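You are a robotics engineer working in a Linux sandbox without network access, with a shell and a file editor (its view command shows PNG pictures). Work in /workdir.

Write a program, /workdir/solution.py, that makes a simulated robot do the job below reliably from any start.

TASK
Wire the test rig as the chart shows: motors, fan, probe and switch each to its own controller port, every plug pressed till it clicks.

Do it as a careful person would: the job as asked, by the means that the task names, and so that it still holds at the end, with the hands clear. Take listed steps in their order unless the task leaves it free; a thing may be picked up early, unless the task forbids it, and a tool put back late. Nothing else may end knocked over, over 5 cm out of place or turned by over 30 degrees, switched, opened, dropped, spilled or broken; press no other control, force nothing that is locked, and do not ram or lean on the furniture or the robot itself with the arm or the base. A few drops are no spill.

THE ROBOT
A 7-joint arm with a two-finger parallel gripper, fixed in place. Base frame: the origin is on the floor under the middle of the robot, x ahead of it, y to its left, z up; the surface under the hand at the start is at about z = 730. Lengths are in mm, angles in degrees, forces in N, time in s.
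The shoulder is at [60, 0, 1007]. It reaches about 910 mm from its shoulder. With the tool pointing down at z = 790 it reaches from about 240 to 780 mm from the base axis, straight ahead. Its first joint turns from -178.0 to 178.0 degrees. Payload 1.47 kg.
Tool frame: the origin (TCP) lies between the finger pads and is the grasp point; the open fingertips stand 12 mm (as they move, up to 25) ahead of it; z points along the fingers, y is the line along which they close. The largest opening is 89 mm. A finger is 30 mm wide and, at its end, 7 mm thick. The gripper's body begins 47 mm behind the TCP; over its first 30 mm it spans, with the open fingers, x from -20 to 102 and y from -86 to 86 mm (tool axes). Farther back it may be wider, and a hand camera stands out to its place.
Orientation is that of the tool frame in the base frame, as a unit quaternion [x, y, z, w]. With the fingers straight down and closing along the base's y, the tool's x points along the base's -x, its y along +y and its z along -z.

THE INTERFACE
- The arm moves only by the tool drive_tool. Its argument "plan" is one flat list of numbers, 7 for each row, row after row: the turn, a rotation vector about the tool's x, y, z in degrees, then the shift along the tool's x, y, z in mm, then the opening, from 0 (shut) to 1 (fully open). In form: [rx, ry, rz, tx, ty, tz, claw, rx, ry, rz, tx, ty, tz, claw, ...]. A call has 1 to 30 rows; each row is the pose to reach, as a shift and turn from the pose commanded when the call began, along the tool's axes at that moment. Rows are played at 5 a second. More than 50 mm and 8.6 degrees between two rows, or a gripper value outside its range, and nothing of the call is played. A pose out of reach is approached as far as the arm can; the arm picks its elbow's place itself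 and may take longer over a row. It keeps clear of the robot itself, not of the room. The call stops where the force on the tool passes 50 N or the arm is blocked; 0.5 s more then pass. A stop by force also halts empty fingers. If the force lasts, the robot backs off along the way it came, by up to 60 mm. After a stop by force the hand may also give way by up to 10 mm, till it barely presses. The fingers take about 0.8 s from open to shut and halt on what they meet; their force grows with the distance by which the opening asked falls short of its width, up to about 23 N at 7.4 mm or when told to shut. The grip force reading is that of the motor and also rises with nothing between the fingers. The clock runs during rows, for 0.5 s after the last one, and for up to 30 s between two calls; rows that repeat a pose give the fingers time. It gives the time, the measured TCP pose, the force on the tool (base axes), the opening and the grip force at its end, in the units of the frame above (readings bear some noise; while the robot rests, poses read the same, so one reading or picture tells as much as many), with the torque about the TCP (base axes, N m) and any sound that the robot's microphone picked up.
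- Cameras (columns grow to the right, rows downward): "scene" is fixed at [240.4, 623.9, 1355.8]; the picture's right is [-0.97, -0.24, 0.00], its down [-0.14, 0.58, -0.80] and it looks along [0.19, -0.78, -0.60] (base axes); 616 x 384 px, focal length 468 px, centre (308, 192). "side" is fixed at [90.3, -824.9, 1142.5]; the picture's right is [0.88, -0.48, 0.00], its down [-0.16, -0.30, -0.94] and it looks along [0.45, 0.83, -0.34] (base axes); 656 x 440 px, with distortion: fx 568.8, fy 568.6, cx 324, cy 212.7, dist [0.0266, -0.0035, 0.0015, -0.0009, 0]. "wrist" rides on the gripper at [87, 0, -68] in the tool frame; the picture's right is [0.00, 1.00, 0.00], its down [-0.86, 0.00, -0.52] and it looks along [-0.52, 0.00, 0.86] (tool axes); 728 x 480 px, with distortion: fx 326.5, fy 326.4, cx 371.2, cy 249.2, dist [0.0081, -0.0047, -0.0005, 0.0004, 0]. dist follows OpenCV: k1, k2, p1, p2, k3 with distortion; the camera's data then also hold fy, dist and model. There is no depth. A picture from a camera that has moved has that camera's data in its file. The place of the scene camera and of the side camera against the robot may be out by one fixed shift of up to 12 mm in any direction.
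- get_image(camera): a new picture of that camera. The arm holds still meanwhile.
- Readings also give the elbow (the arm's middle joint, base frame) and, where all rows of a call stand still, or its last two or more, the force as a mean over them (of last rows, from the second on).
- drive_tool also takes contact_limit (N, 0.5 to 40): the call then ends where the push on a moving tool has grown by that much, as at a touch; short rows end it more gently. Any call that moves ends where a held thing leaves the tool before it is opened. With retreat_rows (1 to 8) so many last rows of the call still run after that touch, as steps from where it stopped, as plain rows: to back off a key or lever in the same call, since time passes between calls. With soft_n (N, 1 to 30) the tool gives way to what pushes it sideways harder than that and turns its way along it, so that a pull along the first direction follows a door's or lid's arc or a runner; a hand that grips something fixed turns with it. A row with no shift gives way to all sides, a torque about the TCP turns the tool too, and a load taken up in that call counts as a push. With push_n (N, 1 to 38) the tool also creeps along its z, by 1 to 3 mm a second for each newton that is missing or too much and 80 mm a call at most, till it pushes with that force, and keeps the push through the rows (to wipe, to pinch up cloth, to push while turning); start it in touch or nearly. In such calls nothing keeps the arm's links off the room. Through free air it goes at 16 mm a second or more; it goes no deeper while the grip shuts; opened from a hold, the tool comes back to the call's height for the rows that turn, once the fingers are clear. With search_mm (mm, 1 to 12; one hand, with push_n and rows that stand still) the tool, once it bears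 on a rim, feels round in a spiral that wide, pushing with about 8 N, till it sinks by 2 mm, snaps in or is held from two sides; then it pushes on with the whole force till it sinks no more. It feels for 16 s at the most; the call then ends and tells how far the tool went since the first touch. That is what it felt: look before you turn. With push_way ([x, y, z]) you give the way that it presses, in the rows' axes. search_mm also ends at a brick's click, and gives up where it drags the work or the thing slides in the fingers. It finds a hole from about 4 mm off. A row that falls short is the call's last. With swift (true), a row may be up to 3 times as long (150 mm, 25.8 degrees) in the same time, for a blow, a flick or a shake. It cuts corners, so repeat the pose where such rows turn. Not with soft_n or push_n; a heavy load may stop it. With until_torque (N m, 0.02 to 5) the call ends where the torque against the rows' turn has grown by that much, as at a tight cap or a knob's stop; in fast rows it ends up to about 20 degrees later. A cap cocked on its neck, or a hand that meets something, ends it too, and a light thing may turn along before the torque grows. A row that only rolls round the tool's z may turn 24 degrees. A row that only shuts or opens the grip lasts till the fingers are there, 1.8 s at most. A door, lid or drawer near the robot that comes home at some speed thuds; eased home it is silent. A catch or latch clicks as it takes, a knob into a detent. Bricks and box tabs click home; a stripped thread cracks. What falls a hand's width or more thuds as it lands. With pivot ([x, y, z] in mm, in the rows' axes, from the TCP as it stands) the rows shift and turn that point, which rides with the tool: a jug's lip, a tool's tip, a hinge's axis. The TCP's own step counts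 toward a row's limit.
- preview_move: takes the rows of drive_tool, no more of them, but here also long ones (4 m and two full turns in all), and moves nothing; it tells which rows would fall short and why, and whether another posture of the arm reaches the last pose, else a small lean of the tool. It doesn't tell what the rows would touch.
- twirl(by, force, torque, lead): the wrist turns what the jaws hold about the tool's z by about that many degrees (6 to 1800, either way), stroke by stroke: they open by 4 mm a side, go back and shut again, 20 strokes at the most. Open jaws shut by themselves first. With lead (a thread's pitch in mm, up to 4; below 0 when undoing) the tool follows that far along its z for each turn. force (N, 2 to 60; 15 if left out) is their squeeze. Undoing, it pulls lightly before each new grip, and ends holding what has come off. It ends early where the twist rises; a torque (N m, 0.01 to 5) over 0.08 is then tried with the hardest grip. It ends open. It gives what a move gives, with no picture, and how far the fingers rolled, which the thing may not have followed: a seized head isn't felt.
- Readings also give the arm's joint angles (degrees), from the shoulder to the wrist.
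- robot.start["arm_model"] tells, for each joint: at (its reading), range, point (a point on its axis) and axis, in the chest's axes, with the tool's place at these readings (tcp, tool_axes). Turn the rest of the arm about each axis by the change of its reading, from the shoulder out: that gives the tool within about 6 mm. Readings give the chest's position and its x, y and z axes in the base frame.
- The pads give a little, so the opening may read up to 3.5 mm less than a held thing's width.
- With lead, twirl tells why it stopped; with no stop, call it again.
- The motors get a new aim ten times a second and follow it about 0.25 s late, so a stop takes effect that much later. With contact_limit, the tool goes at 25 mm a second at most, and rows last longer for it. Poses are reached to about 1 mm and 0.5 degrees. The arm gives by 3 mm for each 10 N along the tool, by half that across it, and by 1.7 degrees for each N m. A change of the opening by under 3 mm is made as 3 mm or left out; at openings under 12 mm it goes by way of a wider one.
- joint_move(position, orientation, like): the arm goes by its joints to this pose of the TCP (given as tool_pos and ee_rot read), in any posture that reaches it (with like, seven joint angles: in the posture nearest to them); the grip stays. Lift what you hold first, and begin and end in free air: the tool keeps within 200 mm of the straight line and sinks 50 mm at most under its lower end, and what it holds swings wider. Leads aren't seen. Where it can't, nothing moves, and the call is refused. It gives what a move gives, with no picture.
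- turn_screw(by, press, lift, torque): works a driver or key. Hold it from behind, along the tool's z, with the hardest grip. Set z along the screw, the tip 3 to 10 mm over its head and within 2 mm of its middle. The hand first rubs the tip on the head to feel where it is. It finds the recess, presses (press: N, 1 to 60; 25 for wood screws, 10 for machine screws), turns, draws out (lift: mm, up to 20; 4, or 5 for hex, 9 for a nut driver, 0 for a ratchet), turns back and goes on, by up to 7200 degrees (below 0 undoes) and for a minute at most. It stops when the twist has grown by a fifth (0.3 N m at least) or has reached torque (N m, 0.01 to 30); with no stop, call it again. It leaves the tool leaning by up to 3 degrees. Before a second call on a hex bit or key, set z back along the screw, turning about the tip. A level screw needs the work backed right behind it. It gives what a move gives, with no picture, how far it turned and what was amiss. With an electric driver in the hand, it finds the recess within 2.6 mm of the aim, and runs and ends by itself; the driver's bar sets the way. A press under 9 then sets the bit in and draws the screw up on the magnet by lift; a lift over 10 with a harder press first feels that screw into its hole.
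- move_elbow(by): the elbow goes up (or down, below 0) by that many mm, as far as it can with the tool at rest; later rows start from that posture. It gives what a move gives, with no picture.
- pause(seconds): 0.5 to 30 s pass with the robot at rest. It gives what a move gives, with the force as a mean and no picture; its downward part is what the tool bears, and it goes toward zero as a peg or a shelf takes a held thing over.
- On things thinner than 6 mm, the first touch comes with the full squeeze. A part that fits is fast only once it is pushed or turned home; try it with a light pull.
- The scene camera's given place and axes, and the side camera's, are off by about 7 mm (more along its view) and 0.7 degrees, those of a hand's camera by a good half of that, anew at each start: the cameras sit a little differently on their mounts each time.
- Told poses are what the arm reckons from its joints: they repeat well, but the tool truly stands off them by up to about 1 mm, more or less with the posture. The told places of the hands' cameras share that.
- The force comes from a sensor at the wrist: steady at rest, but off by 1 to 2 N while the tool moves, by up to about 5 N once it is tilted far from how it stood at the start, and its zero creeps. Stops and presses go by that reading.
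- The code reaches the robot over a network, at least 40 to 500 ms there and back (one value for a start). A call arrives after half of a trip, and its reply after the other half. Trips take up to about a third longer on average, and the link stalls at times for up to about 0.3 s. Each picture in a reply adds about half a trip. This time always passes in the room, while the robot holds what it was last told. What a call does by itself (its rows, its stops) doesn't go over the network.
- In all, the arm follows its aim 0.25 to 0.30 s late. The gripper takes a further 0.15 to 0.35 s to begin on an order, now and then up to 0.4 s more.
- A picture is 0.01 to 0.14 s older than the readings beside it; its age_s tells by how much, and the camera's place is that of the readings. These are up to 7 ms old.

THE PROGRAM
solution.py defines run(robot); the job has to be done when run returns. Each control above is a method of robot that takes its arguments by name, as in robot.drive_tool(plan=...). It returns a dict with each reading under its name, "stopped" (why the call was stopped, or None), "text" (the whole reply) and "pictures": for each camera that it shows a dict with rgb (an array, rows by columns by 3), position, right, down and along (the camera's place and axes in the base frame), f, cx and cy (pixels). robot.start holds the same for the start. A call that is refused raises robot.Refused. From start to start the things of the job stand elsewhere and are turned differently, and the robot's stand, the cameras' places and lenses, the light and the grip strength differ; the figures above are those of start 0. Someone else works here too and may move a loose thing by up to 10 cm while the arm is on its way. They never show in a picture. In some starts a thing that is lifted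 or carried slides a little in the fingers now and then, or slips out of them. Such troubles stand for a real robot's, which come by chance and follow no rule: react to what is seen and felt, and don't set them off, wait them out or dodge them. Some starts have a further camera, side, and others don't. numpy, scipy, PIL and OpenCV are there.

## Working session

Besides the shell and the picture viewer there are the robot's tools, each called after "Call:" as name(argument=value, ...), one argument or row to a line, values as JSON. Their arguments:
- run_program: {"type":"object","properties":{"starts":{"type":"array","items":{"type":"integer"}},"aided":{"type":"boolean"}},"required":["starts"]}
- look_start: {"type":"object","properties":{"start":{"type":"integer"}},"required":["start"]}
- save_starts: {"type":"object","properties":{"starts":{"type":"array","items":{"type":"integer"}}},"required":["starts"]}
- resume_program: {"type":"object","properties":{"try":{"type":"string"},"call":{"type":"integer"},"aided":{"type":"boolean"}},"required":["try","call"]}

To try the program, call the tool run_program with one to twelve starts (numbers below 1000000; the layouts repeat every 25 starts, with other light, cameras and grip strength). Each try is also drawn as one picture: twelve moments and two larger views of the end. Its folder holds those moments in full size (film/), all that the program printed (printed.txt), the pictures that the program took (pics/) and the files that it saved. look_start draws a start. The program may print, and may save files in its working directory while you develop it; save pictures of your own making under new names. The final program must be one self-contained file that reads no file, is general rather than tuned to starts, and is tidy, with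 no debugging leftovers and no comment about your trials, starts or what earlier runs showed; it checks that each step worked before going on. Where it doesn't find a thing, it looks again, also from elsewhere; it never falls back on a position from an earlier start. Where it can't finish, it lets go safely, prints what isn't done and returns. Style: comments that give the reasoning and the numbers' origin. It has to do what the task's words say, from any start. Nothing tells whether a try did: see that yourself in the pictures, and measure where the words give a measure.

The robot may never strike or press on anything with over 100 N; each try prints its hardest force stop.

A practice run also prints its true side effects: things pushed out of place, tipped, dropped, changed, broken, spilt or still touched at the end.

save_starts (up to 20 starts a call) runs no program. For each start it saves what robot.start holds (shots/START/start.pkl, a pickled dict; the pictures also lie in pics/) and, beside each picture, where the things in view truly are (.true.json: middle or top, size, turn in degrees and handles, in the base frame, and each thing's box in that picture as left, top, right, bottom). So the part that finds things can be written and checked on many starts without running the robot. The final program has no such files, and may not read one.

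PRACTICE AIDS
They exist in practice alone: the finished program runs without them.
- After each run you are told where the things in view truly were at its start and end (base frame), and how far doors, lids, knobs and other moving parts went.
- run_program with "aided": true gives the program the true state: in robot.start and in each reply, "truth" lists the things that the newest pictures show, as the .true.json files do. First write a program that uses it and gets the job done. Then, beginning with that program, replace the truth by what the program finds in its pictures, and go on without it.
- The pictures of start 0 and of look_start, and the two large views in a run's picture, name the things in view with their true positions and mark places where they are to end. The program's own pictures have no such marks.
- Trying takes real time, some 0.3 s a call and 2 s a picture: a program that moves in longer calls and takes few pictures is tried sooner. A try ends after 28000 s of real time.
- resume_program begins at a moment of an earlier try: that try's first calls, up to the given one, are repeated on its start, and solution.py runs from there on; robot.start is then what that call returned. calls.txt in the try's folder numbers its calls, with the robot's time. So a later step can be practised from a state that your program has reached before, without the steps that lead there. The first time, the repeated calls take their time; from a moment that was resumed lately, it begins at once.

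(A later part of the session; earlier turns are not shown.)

```bash
cd /workdir; cat src/p5_room.py src/p6_job.py
```

```text
# ---------------------------------------------------------------- room for the hand

def block(xs, ys, zs):
    """Points through a box, at most 12 mm apart."""
    spans = [np.linspace(a, b, int(np.ceil((b - a) / 12)) + 1) for a, b in (xs, ys, zs)]
    return np.stack(np.meshgrid(*spans), -1).reshape(-1, 3)


# The hand without its fingers, measured in the room cameras' pictures.
HAND = np.vstack([
    block((-20, 20), (-65, 65), (-93, -47)),        # linkage and body
    block((-59, -36), (-18, 18), (-135, -93)),      # box under the hand
    block((78, 113), (-14, 14), (-90, -64)),        # camera
    block((-42, 42), (-42, 42), (-260, -136))])     # wrist
FINGER = block((-15, 15), (0, 8), (-47, 25))
GRASP_OPENING = 30.0        # leaves 8 mm beside a plug


def clearance(rig, p, R, standing=(), lying=(), opening=GRASP_OPENING):
    """Least gap between the hand and the things beside or under it. standing are
    the sockets that hold a plug, lying are loose plugs."""
    finger = FINGER + vec(0, opening / 2, 0)
    x, y, z = rig.local(p + np.vstack([HAND, finger, finger * vec(1, -1, 1)]) @ R.T).T
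    # Boxes: x from, x to, y from, y to, top.
    boxes = [(-50, 180, -172, 172, PLATE_TOP), (-33, 19, -118, 118, CONTROLLER_TOP), (104, 180, -162, 162, 32),
             (-400, 400, 345, 900, 45), (-400, 400, -900, -470, 45)]     # other people's things
    boxes += [(104, 165, sy - 21, sy + 21, 54) for _, _, (_, sy, sz) in WIRING.values() if sz > 54]     # motors
    boxes += [(sx - 5, sx + 5, sy - 7, sy + 7, sz + 22) for sx, sy, sz in standing]
    boxes += [(m[0] - 8, m[0] + 8, m[1] - 8, m[1] + 8, m[2] + 5) for m in (rig.local(q.point(-5, 0, 0)) for q in lying)]
    floor = np.zeros(len(x))
    for x0, x1, y0, y1, top in boxes:
        over = (x > x0 - 3) & (x < x1 + 3) & (y > y0 - 3) & (y < y1 + 3)
        floor[over] = np.maximum(floor[over], top)
    # The chart leans back from a foot 200 mm behind the ports; askew, its ends come nearer.
    chart = 200 - 0.2 * np.minimum(abs(y), 280) + 0.35 * z - x
    return min((z - floor).min(), np.where((abs(y) < 290) & (z < 330), chart, np.inf).min())


def headroom(rig, p, R):
    """Margin for quick moves: 50 mm from anything solid. The leads arch up to 220 mm
    over the rig, but they yield, so that counts less."""
    x, y, z = rig.local(p + np.vstack([HAND[::3], FINGER]) @ R.T).T
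    return min((z - 220 * ((x > -50) & (abs(y) < 200))).min() / 3, clearance(rig, p, R) - 50)


def view_pose(target, distance, yaw, lean):
    """Tool pose that shows the target in the middle of the part of the picture which
    the fingers leave free. With lean 19 the camera is right above it."""
    R = hand_axes(plug_axes(yaw), lean)
    return target - R @ (CAMERA + distance * vec(-np.sin(np.radians(19)), 0, np.cos(np.radians(19)))), R


# A plug lies flat but goes in nose down, so one grip has to serve both. The hand
# leans 62 degrees when it picks, which lets the box under it clear the rig's plate,
# and then stands 28 degrees from upright, which keeps the camera off the rig.
LEAN = 62.0
HEEL = vec(-15, 0, 25)      # the finger's corner that is lowest at the pick
HEEL_GAP = 0.6              # between that corner and the bench as the fingers shut
GRIP_AXES = hand_axes(np.eye(3), LEAN).T        # a held plug's nose, side and top in the tool's frame


def is_port(socket):
    return socket[0] == 0


def heel_range(socket):
    """How far behind a plug's shoulder the heels may be: least, best, most. The fingers'
    other corner is 14 mm further ahead and must stay off the controller, whose rims stand
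    2 mm high; the devices' sockets stand free. The body ends 16 mm behind the shoulder."""
    return (12.6, 13.5, 14.6) if is_port(socket) else (9.3, 11.5, 14.0)


class Grip:
    """How a plug sits in the fingers."""

    def __init__(self, behind, on_side):
        self.behind, self.on_side = behind, on_side
        self.width, self.height = (BODY_HEIGHT, BODY_WIDTH) if on_side else (BODY_WIDTH, BODY_HEIGHT)
        self.shoulder = HEEL + GRIP_AXES @ vec(behind, 0, self.height / 2 - HEEL_GAP)

    def measured(self, view, reach):
        """The grip that the view shows, within reach mm of this one; None if no plug shows."""
        p, R = view.picture["tcp"], view.picture["tool"]
        nose, side, top = (R @ GRIP_AXES).T
        shift = band_place(view, p + R @ self.shoulder + top * self.height / 2, nose, side, reach)
        return None if shift is None else Grip(self.behind + shift, self.on_side)

    def facings(self):
        """Where the camera may be from the socket, in degrees from the rig's x: the mouths
        are long in y, and toward the chart there is no room."""
        return (90, -90) if self.on_side else (180,)

    def seat_pose(self, rig, socket, facing):
        R = plug_axes(rig.yaw + facing, 90) @ GRIP_AXES.T
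        return rig.world(socket) - R @ self.shoulder, R


def pick_pose(rig, plug, behind):
    """The fingers' heels just off the ground, so far behind the plug's shoulder."""
    R = hand_axes(plug_axes(plug.yaw), LEAN)
    heel = plug.p - behind * heading(plug.yaw)
    return vec(heel[0], heel[1], rig.support(plug.middle) + HEEL_GAP) - R @ HEEL, R


def top_pose(rig, plug, flip):
    """A grip from straight above. The fingertips stay 4 mm off the ground, so that
    other cables pass under them."""
    tips = max(rig.support(plug.middle) + 3.8, plug.middle[2] - 6)
    return vec(*plug.middle[:2], tips + HEEL[2]), hand_axes(plug_axes(plug.yaw + flip), 0)


def carry_poses(pick, seat, top):
    """From over the pick to over the seat at the height top: nose down, then about. The
    plug draws near before it rises far, since its lead may be fast at the other end."""
    start, yaw = pick[0] + 45 * UP, bearing(pick[1][:, 2])
    about = wrap(bearing(seat[1][:, 0]) - yaw)
    turns = max(2, int(np.ceil(abs(about) / 50)))
    steps = [(0, 0, 0, 0), (0.12, 0.25, 45, 0), (0.28, 0.5, 90, 0)]
    steps += [(0.28 + 0.72 * k / turns, min(1, 0.5 + k / turns), 90, about * k / turns) for k in range(1, turns + 1)]
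    return [(vec(*(start + (seat[0] - start) * along)[:2], start[2] + (top - start[2]) * up),
             hand_axes(plug_axes(yaw + turned, dip), LEAN)) for along, up, dip, turned in steps]


# ---------------------------------------------------------------- the job

NEUTRAL = vec(0, -20, 0, 125, 0, 55, 0)     # hand high over the bench's front, every joint free

# Rig-frame target, distance, yaw and lean of the views that calibrate the camera:
# two far apart for its turn, three from around for its shift.
CALIBRATION = [((60, 190, 5), 340, 0, 28), ((60, -190, 5), 340, 0, 28), ((40, 0, 25), 270, -80, 5),
               ((40, 0, 25), 270, 80, 5), ((40, 0, 25), 270, 160, -10)]

# Rig-frame target, distance and lean of the views that cover the leads' reach.
OVERVIEW = [((-20, -20, 5), 400, 19), ((100, -230, 5), 390, 32), ((100, 200, 5), 390, 32),
            ((-135, 140, 5), 320, 12), ((-135, -180, 5), 320, 12)]

# Tries at a socket, in mm toward the camera and across. The mouth takes an error of
# 1 mm; along the camera's line of sight the plug's place is the less certain.
PECKS = [(0, 0), (-1.5, 0), (1.5, 0), (-3, 0), (0, 1.3), (0, -1.3), (3, 0), (-4.5, 0),
         (-1.5, 1.3), (-1.5, -1.3), (1.5, 1.3), (1.5, -1.3), (4.5, 0), (-6, 0)]


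class Job:
    def __init__(self, robot):
        self.arm = Arm(robot)
        self.kinematics = self.arm.kinematics
        self.rig, self.mount, self.gain = None, np.zeros(6), np.ones(3)
        self.filled = []        # sockets whose plug has clicked
        self.plugs, self.black, self.room = [], None, None
        self.stale = True       # whether those three need a new look

    # ------------------------------------------------------------ moving and looking

    def sweep_gap(self, a, b):
        """Least margin of the hand, the elbow and the robot's own foot on the way
        between two postures, unless that at an end is as small."""
        gaps = []
        for t in np.linspace(0, 1, 12):
            p, R, points, _ = self.kinematics.forward(a + (b - a) * t)
            over = headroom(self.rig, p, R) if self.rig else p[2] - BENCH_Z - 180
            gaps.append(min(over, points[3, 2] - BENCH_Z - 200, np.hypot(*p[:2]) - 200))
        return min(gaps) - min(gaps[0], gaps[-1], 0)

    def routes(self, goal):
        """Ways to a posture, the simplest first."""
        def raised(q, by):
            p, R = self.kinematics.forward(q)[:2]
            higher = self.kinematics.inverse(p + by * UP, R, q)
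            return q if higher is None else higher

        yield [goal]
        for by in (120, 220):
            a, b = raised(self.arm.q, by), raised(goal, by)
            # With the upper arm upright, the elbow changes sides without the hand dipping.
            upright = (a + b) / 2 * vec(1, 0, 1, 0, 1, 0, 1) + vec(0, -10, 0, 120, 0, 60, 0)
            for vias in ([b], [a], [upright], [NEUTRAL], [a, b], [NEUTRAL, b], [a, NEUTRAL], [a, upright, b], [a, NEUTRAL, b]):
                yield vias + [goal]

    def travel(self, goal):
        """The empty hand to a posture, high enough over everything."""
        best = (-np.inf, None)
        for route in self.routes(goal):
            gap = min(self.sweep_gap(a, b) for a, b in zip([self.arm.q] + route, route))
            if gap > best[0]:
                best = (gap, route)
            if gap > -8:
                break
        log("travel", len(best[1]), round(best[0]))  #dev
        for q in best[1]:
            self.arm.swing(q)

    def view(self):
        return View(self.arm.picture(), self.mount, self.gain)

    def look(self, target, distance, yaw=0, lean=19):
        """A view of the target, with another lean if need be; None if out of reach."""
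        for change in (0, -12, 12, -24):
            chain = self.kinematics.postures([view_pose(target, distance, yaw, lean + change)], self.arm.q)[0]
            if chain:
                self.travel(chain[0])
                return self.view()
        return None

    def survey(self):
        """Find the rig, and calibrate the hand camera on it."""
        self.arm.grip(0)
        for x, y, distance in ((560, 0, 400), (480, 120, 430), (480, -120, 430), (660, 0, 400)):
            view = self.look(vec(x, y, BENCH_Z), distance)
            rig = view and find_rig(view)
            if rig is None:
                continue
            rig, _, error = calibrate([view], rig)
            if error < 0.7:
                views = [self.look(rig.world(target), distance, rig.yaw + yaw, lean)
                         for target, distance, yaw, lean in CALIBRATION]
                rig, mount, error = calibrate([view] + [v for v in views if v], rig)
                log("rig", rig.origin, rig.yaw, mount, error)  #dev
                if error < 0.7:
                    self.rig, self.mount, self.gain = rig, mount, white_balance(view, rig)
                    return
        raise Trouble("the rig was not found")

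    def overview(self, attempt=0):
        """Find the loose plugs; every further attempt looks from other places."""
        self.arm.grip(0)
        aside = 45 * heading(137 * attempt) * (attempt > 0)
        views = [self.look(self.rig.world(target) + aside, distance, self.rig.yaw, lean)
                 for target, distance, lean in OVERVIEW]
        views = [view for view in views if view]
        self.plugs = find_plugs(views, self.rig)
        self.black, self.room = bench_maps(views, self.rig)
        self.stale = False
        log("SEEN", "".join(sorted(plug.colour[2] for plug in self.plugs)))  #dev
        for plug in self.plugs: log("  plug", plug, self.rig.local(plug.middle), plug.views)  #dev

    def approach(self, plug, posture, pose, height):
        """Come down to so high over the plug's grasp pose, and return how it lies now:
        someone may have moved it, and the hand may push its cable on the way."""
        arm = self.arm
        arm.grip(GRASP_OPENING)
        self.travel(posture)
        found = refind_plug(self.view(), plug)
        if found is None:
            raise Trouble(f"the {plug.colour} plug is no longer where it was")
        p, R = pose(found)
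        if not arm.move(p + 60 * UP, R, step=20) or not arm.move(p + height * UP, R, step=5, contact_limit=8):
            raise Awkward(f"something is in the hand's way over the {plug.colour} plug")
        return refind_plug(self.view(), found) or found

    def others(self, plug):
        return [other for other in self.plugs if np.linalg.norm(other.middle - plug.middle) > 6]

    # ------------------------------------------------------------ planning

    def carries(self, pick, grip, socket):
        """For each way in which the gripped plug can enter the socket: the camera's
        side, and the poses from over the pick to the seat."""
        for facing in grip.facings():
            seat = grip.seat_pose(self.rig, socket, facing)
            if clearance(self.rig, *seat, self.filled, opening=grip.width) > -1:
                # To a port the way is free; to a device it leads over the arched leads.
                top = seat[0][2] + 75 if is_port(socket) else BENCH_Z + 240
                yield facing, [*carry_poses(pick, seat, top), seat]

    def route(self, plug, socket):
        """The posture over the plug from which it can be picked as it lies and brought
        to the socket, or None."""
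        grip = Grip(heel_range(socket)[1], plug.on_side)
        pick = pick_pose(self.rig, plug, grip.behind)
        ground = self.rig.support(plug.middle)
        if abs(plug.dip) > 14 or plug.middle[2] > ground + 14 or ground > BENCH_Z + PLATE_TOP:
            return None
        if clearance(self.rig, *pick, self.filled, self.others(plug)) < 0:
            return None
        options = [self.kinematics.postures([(pick[0] + 110 * UP, pick[1]), pick, *poses], self.arm.q, key=1)
                   for _, poses in self.carries(pick, grip, socket)]
        chain = min(options, key=lambda option: option[1], default=[None])[0]
        return chain and chain[0]

    def free_spots(self, plug, socket, port):
        """Places on bare bench from which the plug can be picked, with its cable trailing
        straight back: to the port if it is fast there, and then nearly taut."""
        anchor = self.rig.world(port) if port else plug.point(-200, 0, 0)
        options = []
        for x, y in np.mgrid[-230:-69:20, -350:276:25].reshape(2, -1).T:
            p = self.rig.world((x, y, BODY_HEIGHT / 2))
            reach = np.hypot(*(p - anchor)[:2])
            if not ((240 < reach < 315) if port else (200 < reach < 450)):
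                continue
            for bend in range(-45, 46, 15):
                spot = Plug(plug.colour, p, plug_axes(bearing(p - anchor) + bend))
                room = min(on_plan(self.room, self.rig, np.array([spot.point(-5, 0, 0), spot.point(-22, 0, 0)])))
                # The wrist bends most for a plug that heads toward the robot.
                cost = (abs(bend) / 25 + max(0, 28 - room) / 4 + 1.5 * np.cos(np.radians(spot.yaw - bearing(p))) ** 2
                        + (abs(reach - 290) / 40 if port else np.linalg.norm(p - plug.p) / 150))
                if np.linalg.norm(p - plug.p) > 30:
                    options.append((cost, len(options), spot))
        return (spot for _, _, spot in sorted(options)[:80] if self.route(spot, socket) is not None)

    # ------------------------------------------------------------ laying a plug out

    def lay_plan(self, plug, spots):
        """The first spot that the plug can be brought to from above: the spot, the side
        the camera is on, and the postures from over the plug to over the spot."""
        grasp = top_pose(self.rig, plug, 0)[0]
        lift = max(grasp[2] + 25, BENCH_Z + (100 if self.rig.local(grasp)[0] > -70 else 60))
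        for spot in spots:
            about, place = wrap(spot.yaw - plug.yaw), top_pose(self.rig, spot, 0)[0]
            options = []
            for flip in (0, 180):
                stations = [(0, grasp[2] + 110), (0, grasp[2]), (0, lift), (1 / 3, lift), (2 / 3, lift), (1, lift), (1, place[2])]
                poses = [(vec(*(grasp + (place - grasp) * t)[:2], z), hand_axes(plug_axes(plug.yaw + flip + about * t), 0))
                         for t, z in stations]
                if clearance(self.rig, *poses[1], self.filled) > -1:
                    options.append((*self.kinematics.postures(poses, self.arm.q, key=1), flip))
            chain, _, flip = min(options, key=lambda option: option[1], default=[None] * 3)
            if chain:
                return spot, flip, chain
        raise Trouble(f"found no way to lay the {plug.colour} plug out")

    def lay_out(self, plug, socket, port):
        """Take the plug from straight above and lay it where it can be picked."""
        arm = self.arm
        spot, flip, chain = self.lay_plan(plug, self.free_spots(plug, socket, port))
        log("LAY", plug, self.rig.local(plug.p), "->", round(spot.yaw), self.rig.local(spot.p), flip)  #dev
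        found = self.approach(plug, chain[0], lambda found: top_pose(self.rig, found, flip), 35)
        grasp, R = top_pose(self.rig, found, flip)
        arm.move(grasp + 16 * UP, R, step=8)
        arm.move(grasp, R, step=3, contact_limit=4)
        arm.grip(0)
        if not 8 < arm.opening < 19:
            raise Trouble(f"the fingers missed the {plug.colour} plug")
        on_side = arm.opening < (BODY_WIDTH + BODY_HEIGHT) / 2
        arm.move(vec(*grasp[:2], self.kinematics.forward(chain[2])[0][2]), step=10)
        for posture in chain[3:-1]:
            arm.swing(posture)
        place, R = self.kinematics.forward(chain[-1])[:2]
        arm.move(place + 12 * UP, R, step=10)
        arm.move(place - UP, R, step=3, contact_limit=3)
        arm.grip(GRASP_OPENING)
        arm.shift(110 * UP, step=20)
        laid = Plug(plug.colour, spot.p + 2 * on_side * UP, plug_axes(spot.yaw, 0, 90 * on_side))
        laid = refind_plug(self.view(), laid)
        self.plugs = self.others(plug) + [laid] * (laid is not None)
        self.stale = laid is None
        return laid

    # ------------------------------------------------------------ plugging in

    def pick(self, plug, socket, posture):
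        """Grip the plug so that it can go into the socket."""
        arm, (least, best, most) = self.arm, heel_range(socket)
        plug = self.approach(plug, posture, lambda found: pick_pose(self.rig, found, best), 18)
        p, R = pick_pose(self.rig, plug, best)
        for _ in range(4):
            if arm.p[2] > p[2] + 8:
                arm.move(p + 6 * UP, R, step=5, contact_limit=6)
            arm.move(p - 4 * UP, R, step=1.5, contact_limit=3)
            early = arm.p[2] - p[2]
            if early > 1.5:
                raise Awkward(f"something lies under the fingers beside the {plug.colour} plug")
            arm.shift(HEEL_GAP * UP)
            arm.grip(0)
            if min(abs(arm.opening - BODY_WIDTH), abs(arm.opening - BODY_HEIGHT)) > 1.0:
                raise Awkward(f"the fingers did not shut on the {plug.colour} plug's sides")
            grip = Grip(best, arm.opening < (BODY_WIDTH + BODY_HEIGHT) / 2).measured(self.view(), 12)
            if grip is None:
                raise Awkward(f"the {plug.colour} plug does not show between the fingers")
            log("  grip early %.1f behind %.1f open %.1f" % (early, grip.behind, arm.opening))  #dev
            if least < grip.behind < most:
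                return grip
            p = vec(*arm.p[:2], p[2]) + (grip.behind - best) * heading(plug.yaw)
            arm.grip(grip.width + 10)
            arm.move(p + 2 * UP, R, step=4, hold=1)
        raise Awkward(f"got no good grip on the {plug.colour} plug")

    def aim(self, grip, socket, facing):
        """Hover over the socket and return the pose that seats the plug, from one
        picture of both, so that the arm's and the camera's errors cancel."""
        arm = self.arm
        p, R = grip.seat_pose(self.rig, socket, facing)
        arm.move(p + 45 * UP, R, step=12)
        arm.move(p + (NOSE_LENGTH + 7) * UP, R, step=5, contact_limit=8)
        view = self.view()
        p, R = (grip.measured(view, 6) or grip).seat_pose(self.rig, socket, facing)
        return p + rig_offset(view, self.rig), R

    def press(self, p, R):
        """One try at a socket. The tool is steered back onto the line at every step,
        because the arm drifts sideways under load. True if the plug clicked."""
        arm = self.arm
        free = arm.force[2]
        for _ in range(3):
            arm.move(p + (NOSE_LENGTH + 1.8) * UP, R, hold=1)
            if np.linalg.norm((arm.p - p)[:2]) < 0.5:
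                break
        rest, heard = arm.force[2], len(arm.sounds)
        log("   peck rest %.1f free %.1f" % (rest, free))  #dev
        for _ in range(14):
            arm.move(vec(*(p + 0.3 * (arm.p - p))[:2], arm.p[2] - 2), R, hold=1)
            depth, push = NOSE_LENGTH - (arm.p[2] - p[2]), arm.force[2] - rest
            log("   press", (arm.p - p)[:2], "depth %.1f push %.1f" % (depth, push), arm.sounds[heard:])  #dev
            if "snap" in arm.sounds[heard:]:
                return True
            # The rim is stiff, while the socket lets the nose in by 1.5 mm at 8 N.
            if (push > 7 and depth < 1) or push > 26 or depth > NOSE_LENGTH + 3:
                break
        for _ in range(4):
            if arm.p[2] < p[2] + NOSE_LENGTH + 1:
                arm.move(vec(*p[:2], arm.p[2] + 5), R, step=3)
        return False

    def insert(self, grip, socket, facing):
        p, R = self.aim(grip, socket, facing)
        _, side, top = (R @ GRIP_AXES).T
        for toward, across in PECKS:
            if self.press(p + toward * top + across * side, R):
                log("SEATED", socket, facing, (toward, across), (self.arm.p - p) @ R @ GRIP_AXES)  #dev
                return True
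            if self.arm.opening < 8:
                break
        return False

    def plug_in(self, plug, socket, posture):
        arm = self.arm
        grip = self.pick(plug, socket, posture)
        pick = (arm.p, arm.R)
        ways = [(facing, self.kinematics.follow(poses, arm.q)) for facing, poses in self.carries(pick, grip, socket)]
        ways = [way for way in ways if way[1]]
        if not ways:
            raise Awkward(f"the {plug.colour} plug cannot reach its socket in this grip")
        facing, chain = min(ways, key=lambda way: max(map(self.kinematics.strain, way[1])) + abs(way[1][-1] - arm.q).max() / 200)
        arm.shift(45 * UP, step=12)
        for posture in chain[1:-1]:
            arm.swing(posture)
        if arm.opening < 8:
            raise Trouble(f"the {plug.colour} plug slipped from the fingers")
        if not self.insert(grip, socket, facing):
            self.rise(self.kinematics.forward(chain[-2])[0][2])
            if arm.opening > 8:
                for posture in chain[-2::-1]:
                    arm.swing(posture)
                arm.move(pick[0] + UP, pick[1], step=5, contact_limit=4)
            raise Awkward(f"the {plug.colour} plug did not go in")
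        self.filled.append(socket)
        self.plugs = self.others(plug)
        arm.grip(grip.width + 10)
        self.rise(BENCH_Z + 250)

    def rise(self, height):
        """Up out of the cables, gently: a plug pulls out at 10 N. Where the hand has
        hooked one, it slips out from under it, first away from the camera's side."""
        arm = self.arm
        away = bearing(-arm.R[:, 0])
        for k in range(8):
            if arm.p[2] > height - 5 or arm.move(vec(*arm.p[:2], height), step=10, contact_limit=5):
                return
            log("HOOKED", arm.p, arm.force)  #dev
            arm.shift(-5 * UP)
            arm.shift(30 * heading(away + (0, 90, -90, -90, 90, 180, 180, 0)[k]), step=10, contact_limit=5)

    def let_go(self):
        self.arm.grip(GRASP_OPENING)
        self.rise(BENCH_Z + (250 if self.rig.local(self.arm.p)[0] > -60 else 110))

    def connect(self, socket, choose, port=None):
        """Put one of the plugs that choose offers into the socket."""
        awkward, looks = [], 0
        for _ in range(ATTEMPTS):
            try:
                if self.stale:
                    self.overview(looks // 2)
                    looks += 1
                plugs = choose()
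                if not plugs:
                    raise Trouble("a plug was not seen")
                for plug in plugs:
                    tried = any(np.linalg.norm(plug.p - p) < 15 for p in awkward)
                    posture = None if tried else self.route(plug, socket)
                    if posture is not None:
                        break
                else:
                    plug = self.lay_out(plugs[0], socket, port)
                    posture = plug and self.route(plug, socket)
                if posture is not None:
                    log("PICK", plug, self.rig.local(plug.p), socket)  #dev
                    return self.plug_in(plug, socket, posture)
            except Trouble as trouble:
                log("TROUBLE", trouble)  #dev
                if isinstance(trouble, Awkward):
                    awkward.append(plug.p)
                self.stale = True
                self.let_go()
        raise Trouble("a plug could not be brought home")

    def wire(self, name):
        colour, port, socket = WIRING[name]
        rest = []

        def of_colour():
            return [plug for plug in self.plugs if plug.colour == colour]

        def first_end():
            plugs = of_colour()
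            if colour == "black" and len(plugs) > 2:
                pairs = [(plug, other_end(plug, plugs, self.black, self.rig)) for plug in plugs]
                pairs = sorted([pair for pair in pairs if pair[1]], key=lambda pair: self.rig.local(pair[0].p + pair[1].p - self.rig.origin)[0])
                if not pairs:
                    return []
                rest[:] = [plug for plug in plugs if plug not in pairs[0]]
                plugs = list(pairs[0])
            # The end farther from the port goes first, so the other one is dragged least.
            return sorted(plugs, key=lambda plug: -np.linalg.norm(plug.p - self.rig.world(port)))

        def second_end():
            plugs = of_colour()
            if rest:
                plugs = [plug for plug in plugs if all(np.linalg.norm(plug.p - other.p) > 12 for other in rest)]
                if len(plugs) > 1:
                    plugs = [plug for plug in plugs if not other_end(plug, of_colour(), self.black, self.rig)]
            return plugs if len(plugs) == 1 else []

        self.connect(port, first_end)
        self.stale = True
        self.connect(socket, second_end, port)


# Along the row of ports, so that one side of each port is still free. The probe and
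# the fan come before the ports in front of them, over which the camera has to hang.
ORDER = ["height probe", "end switch", "cooling fan", "extruder motor", "gantry motor", "bed motor"]
ATTEMPTS = 8


def run(robot):
    job = Job(robot)
    undone = []
    job.survey()
    for name in ORDER:
        try:
            job.wire(name)
        except Trouble as trouble:
            undone.append(name)
            print(f"Not wired: {name}; {trouble}.")
    job.overview()
    print(len(job.filled), "".join(s[0] for s in job.arm.sounds))  #dev
```

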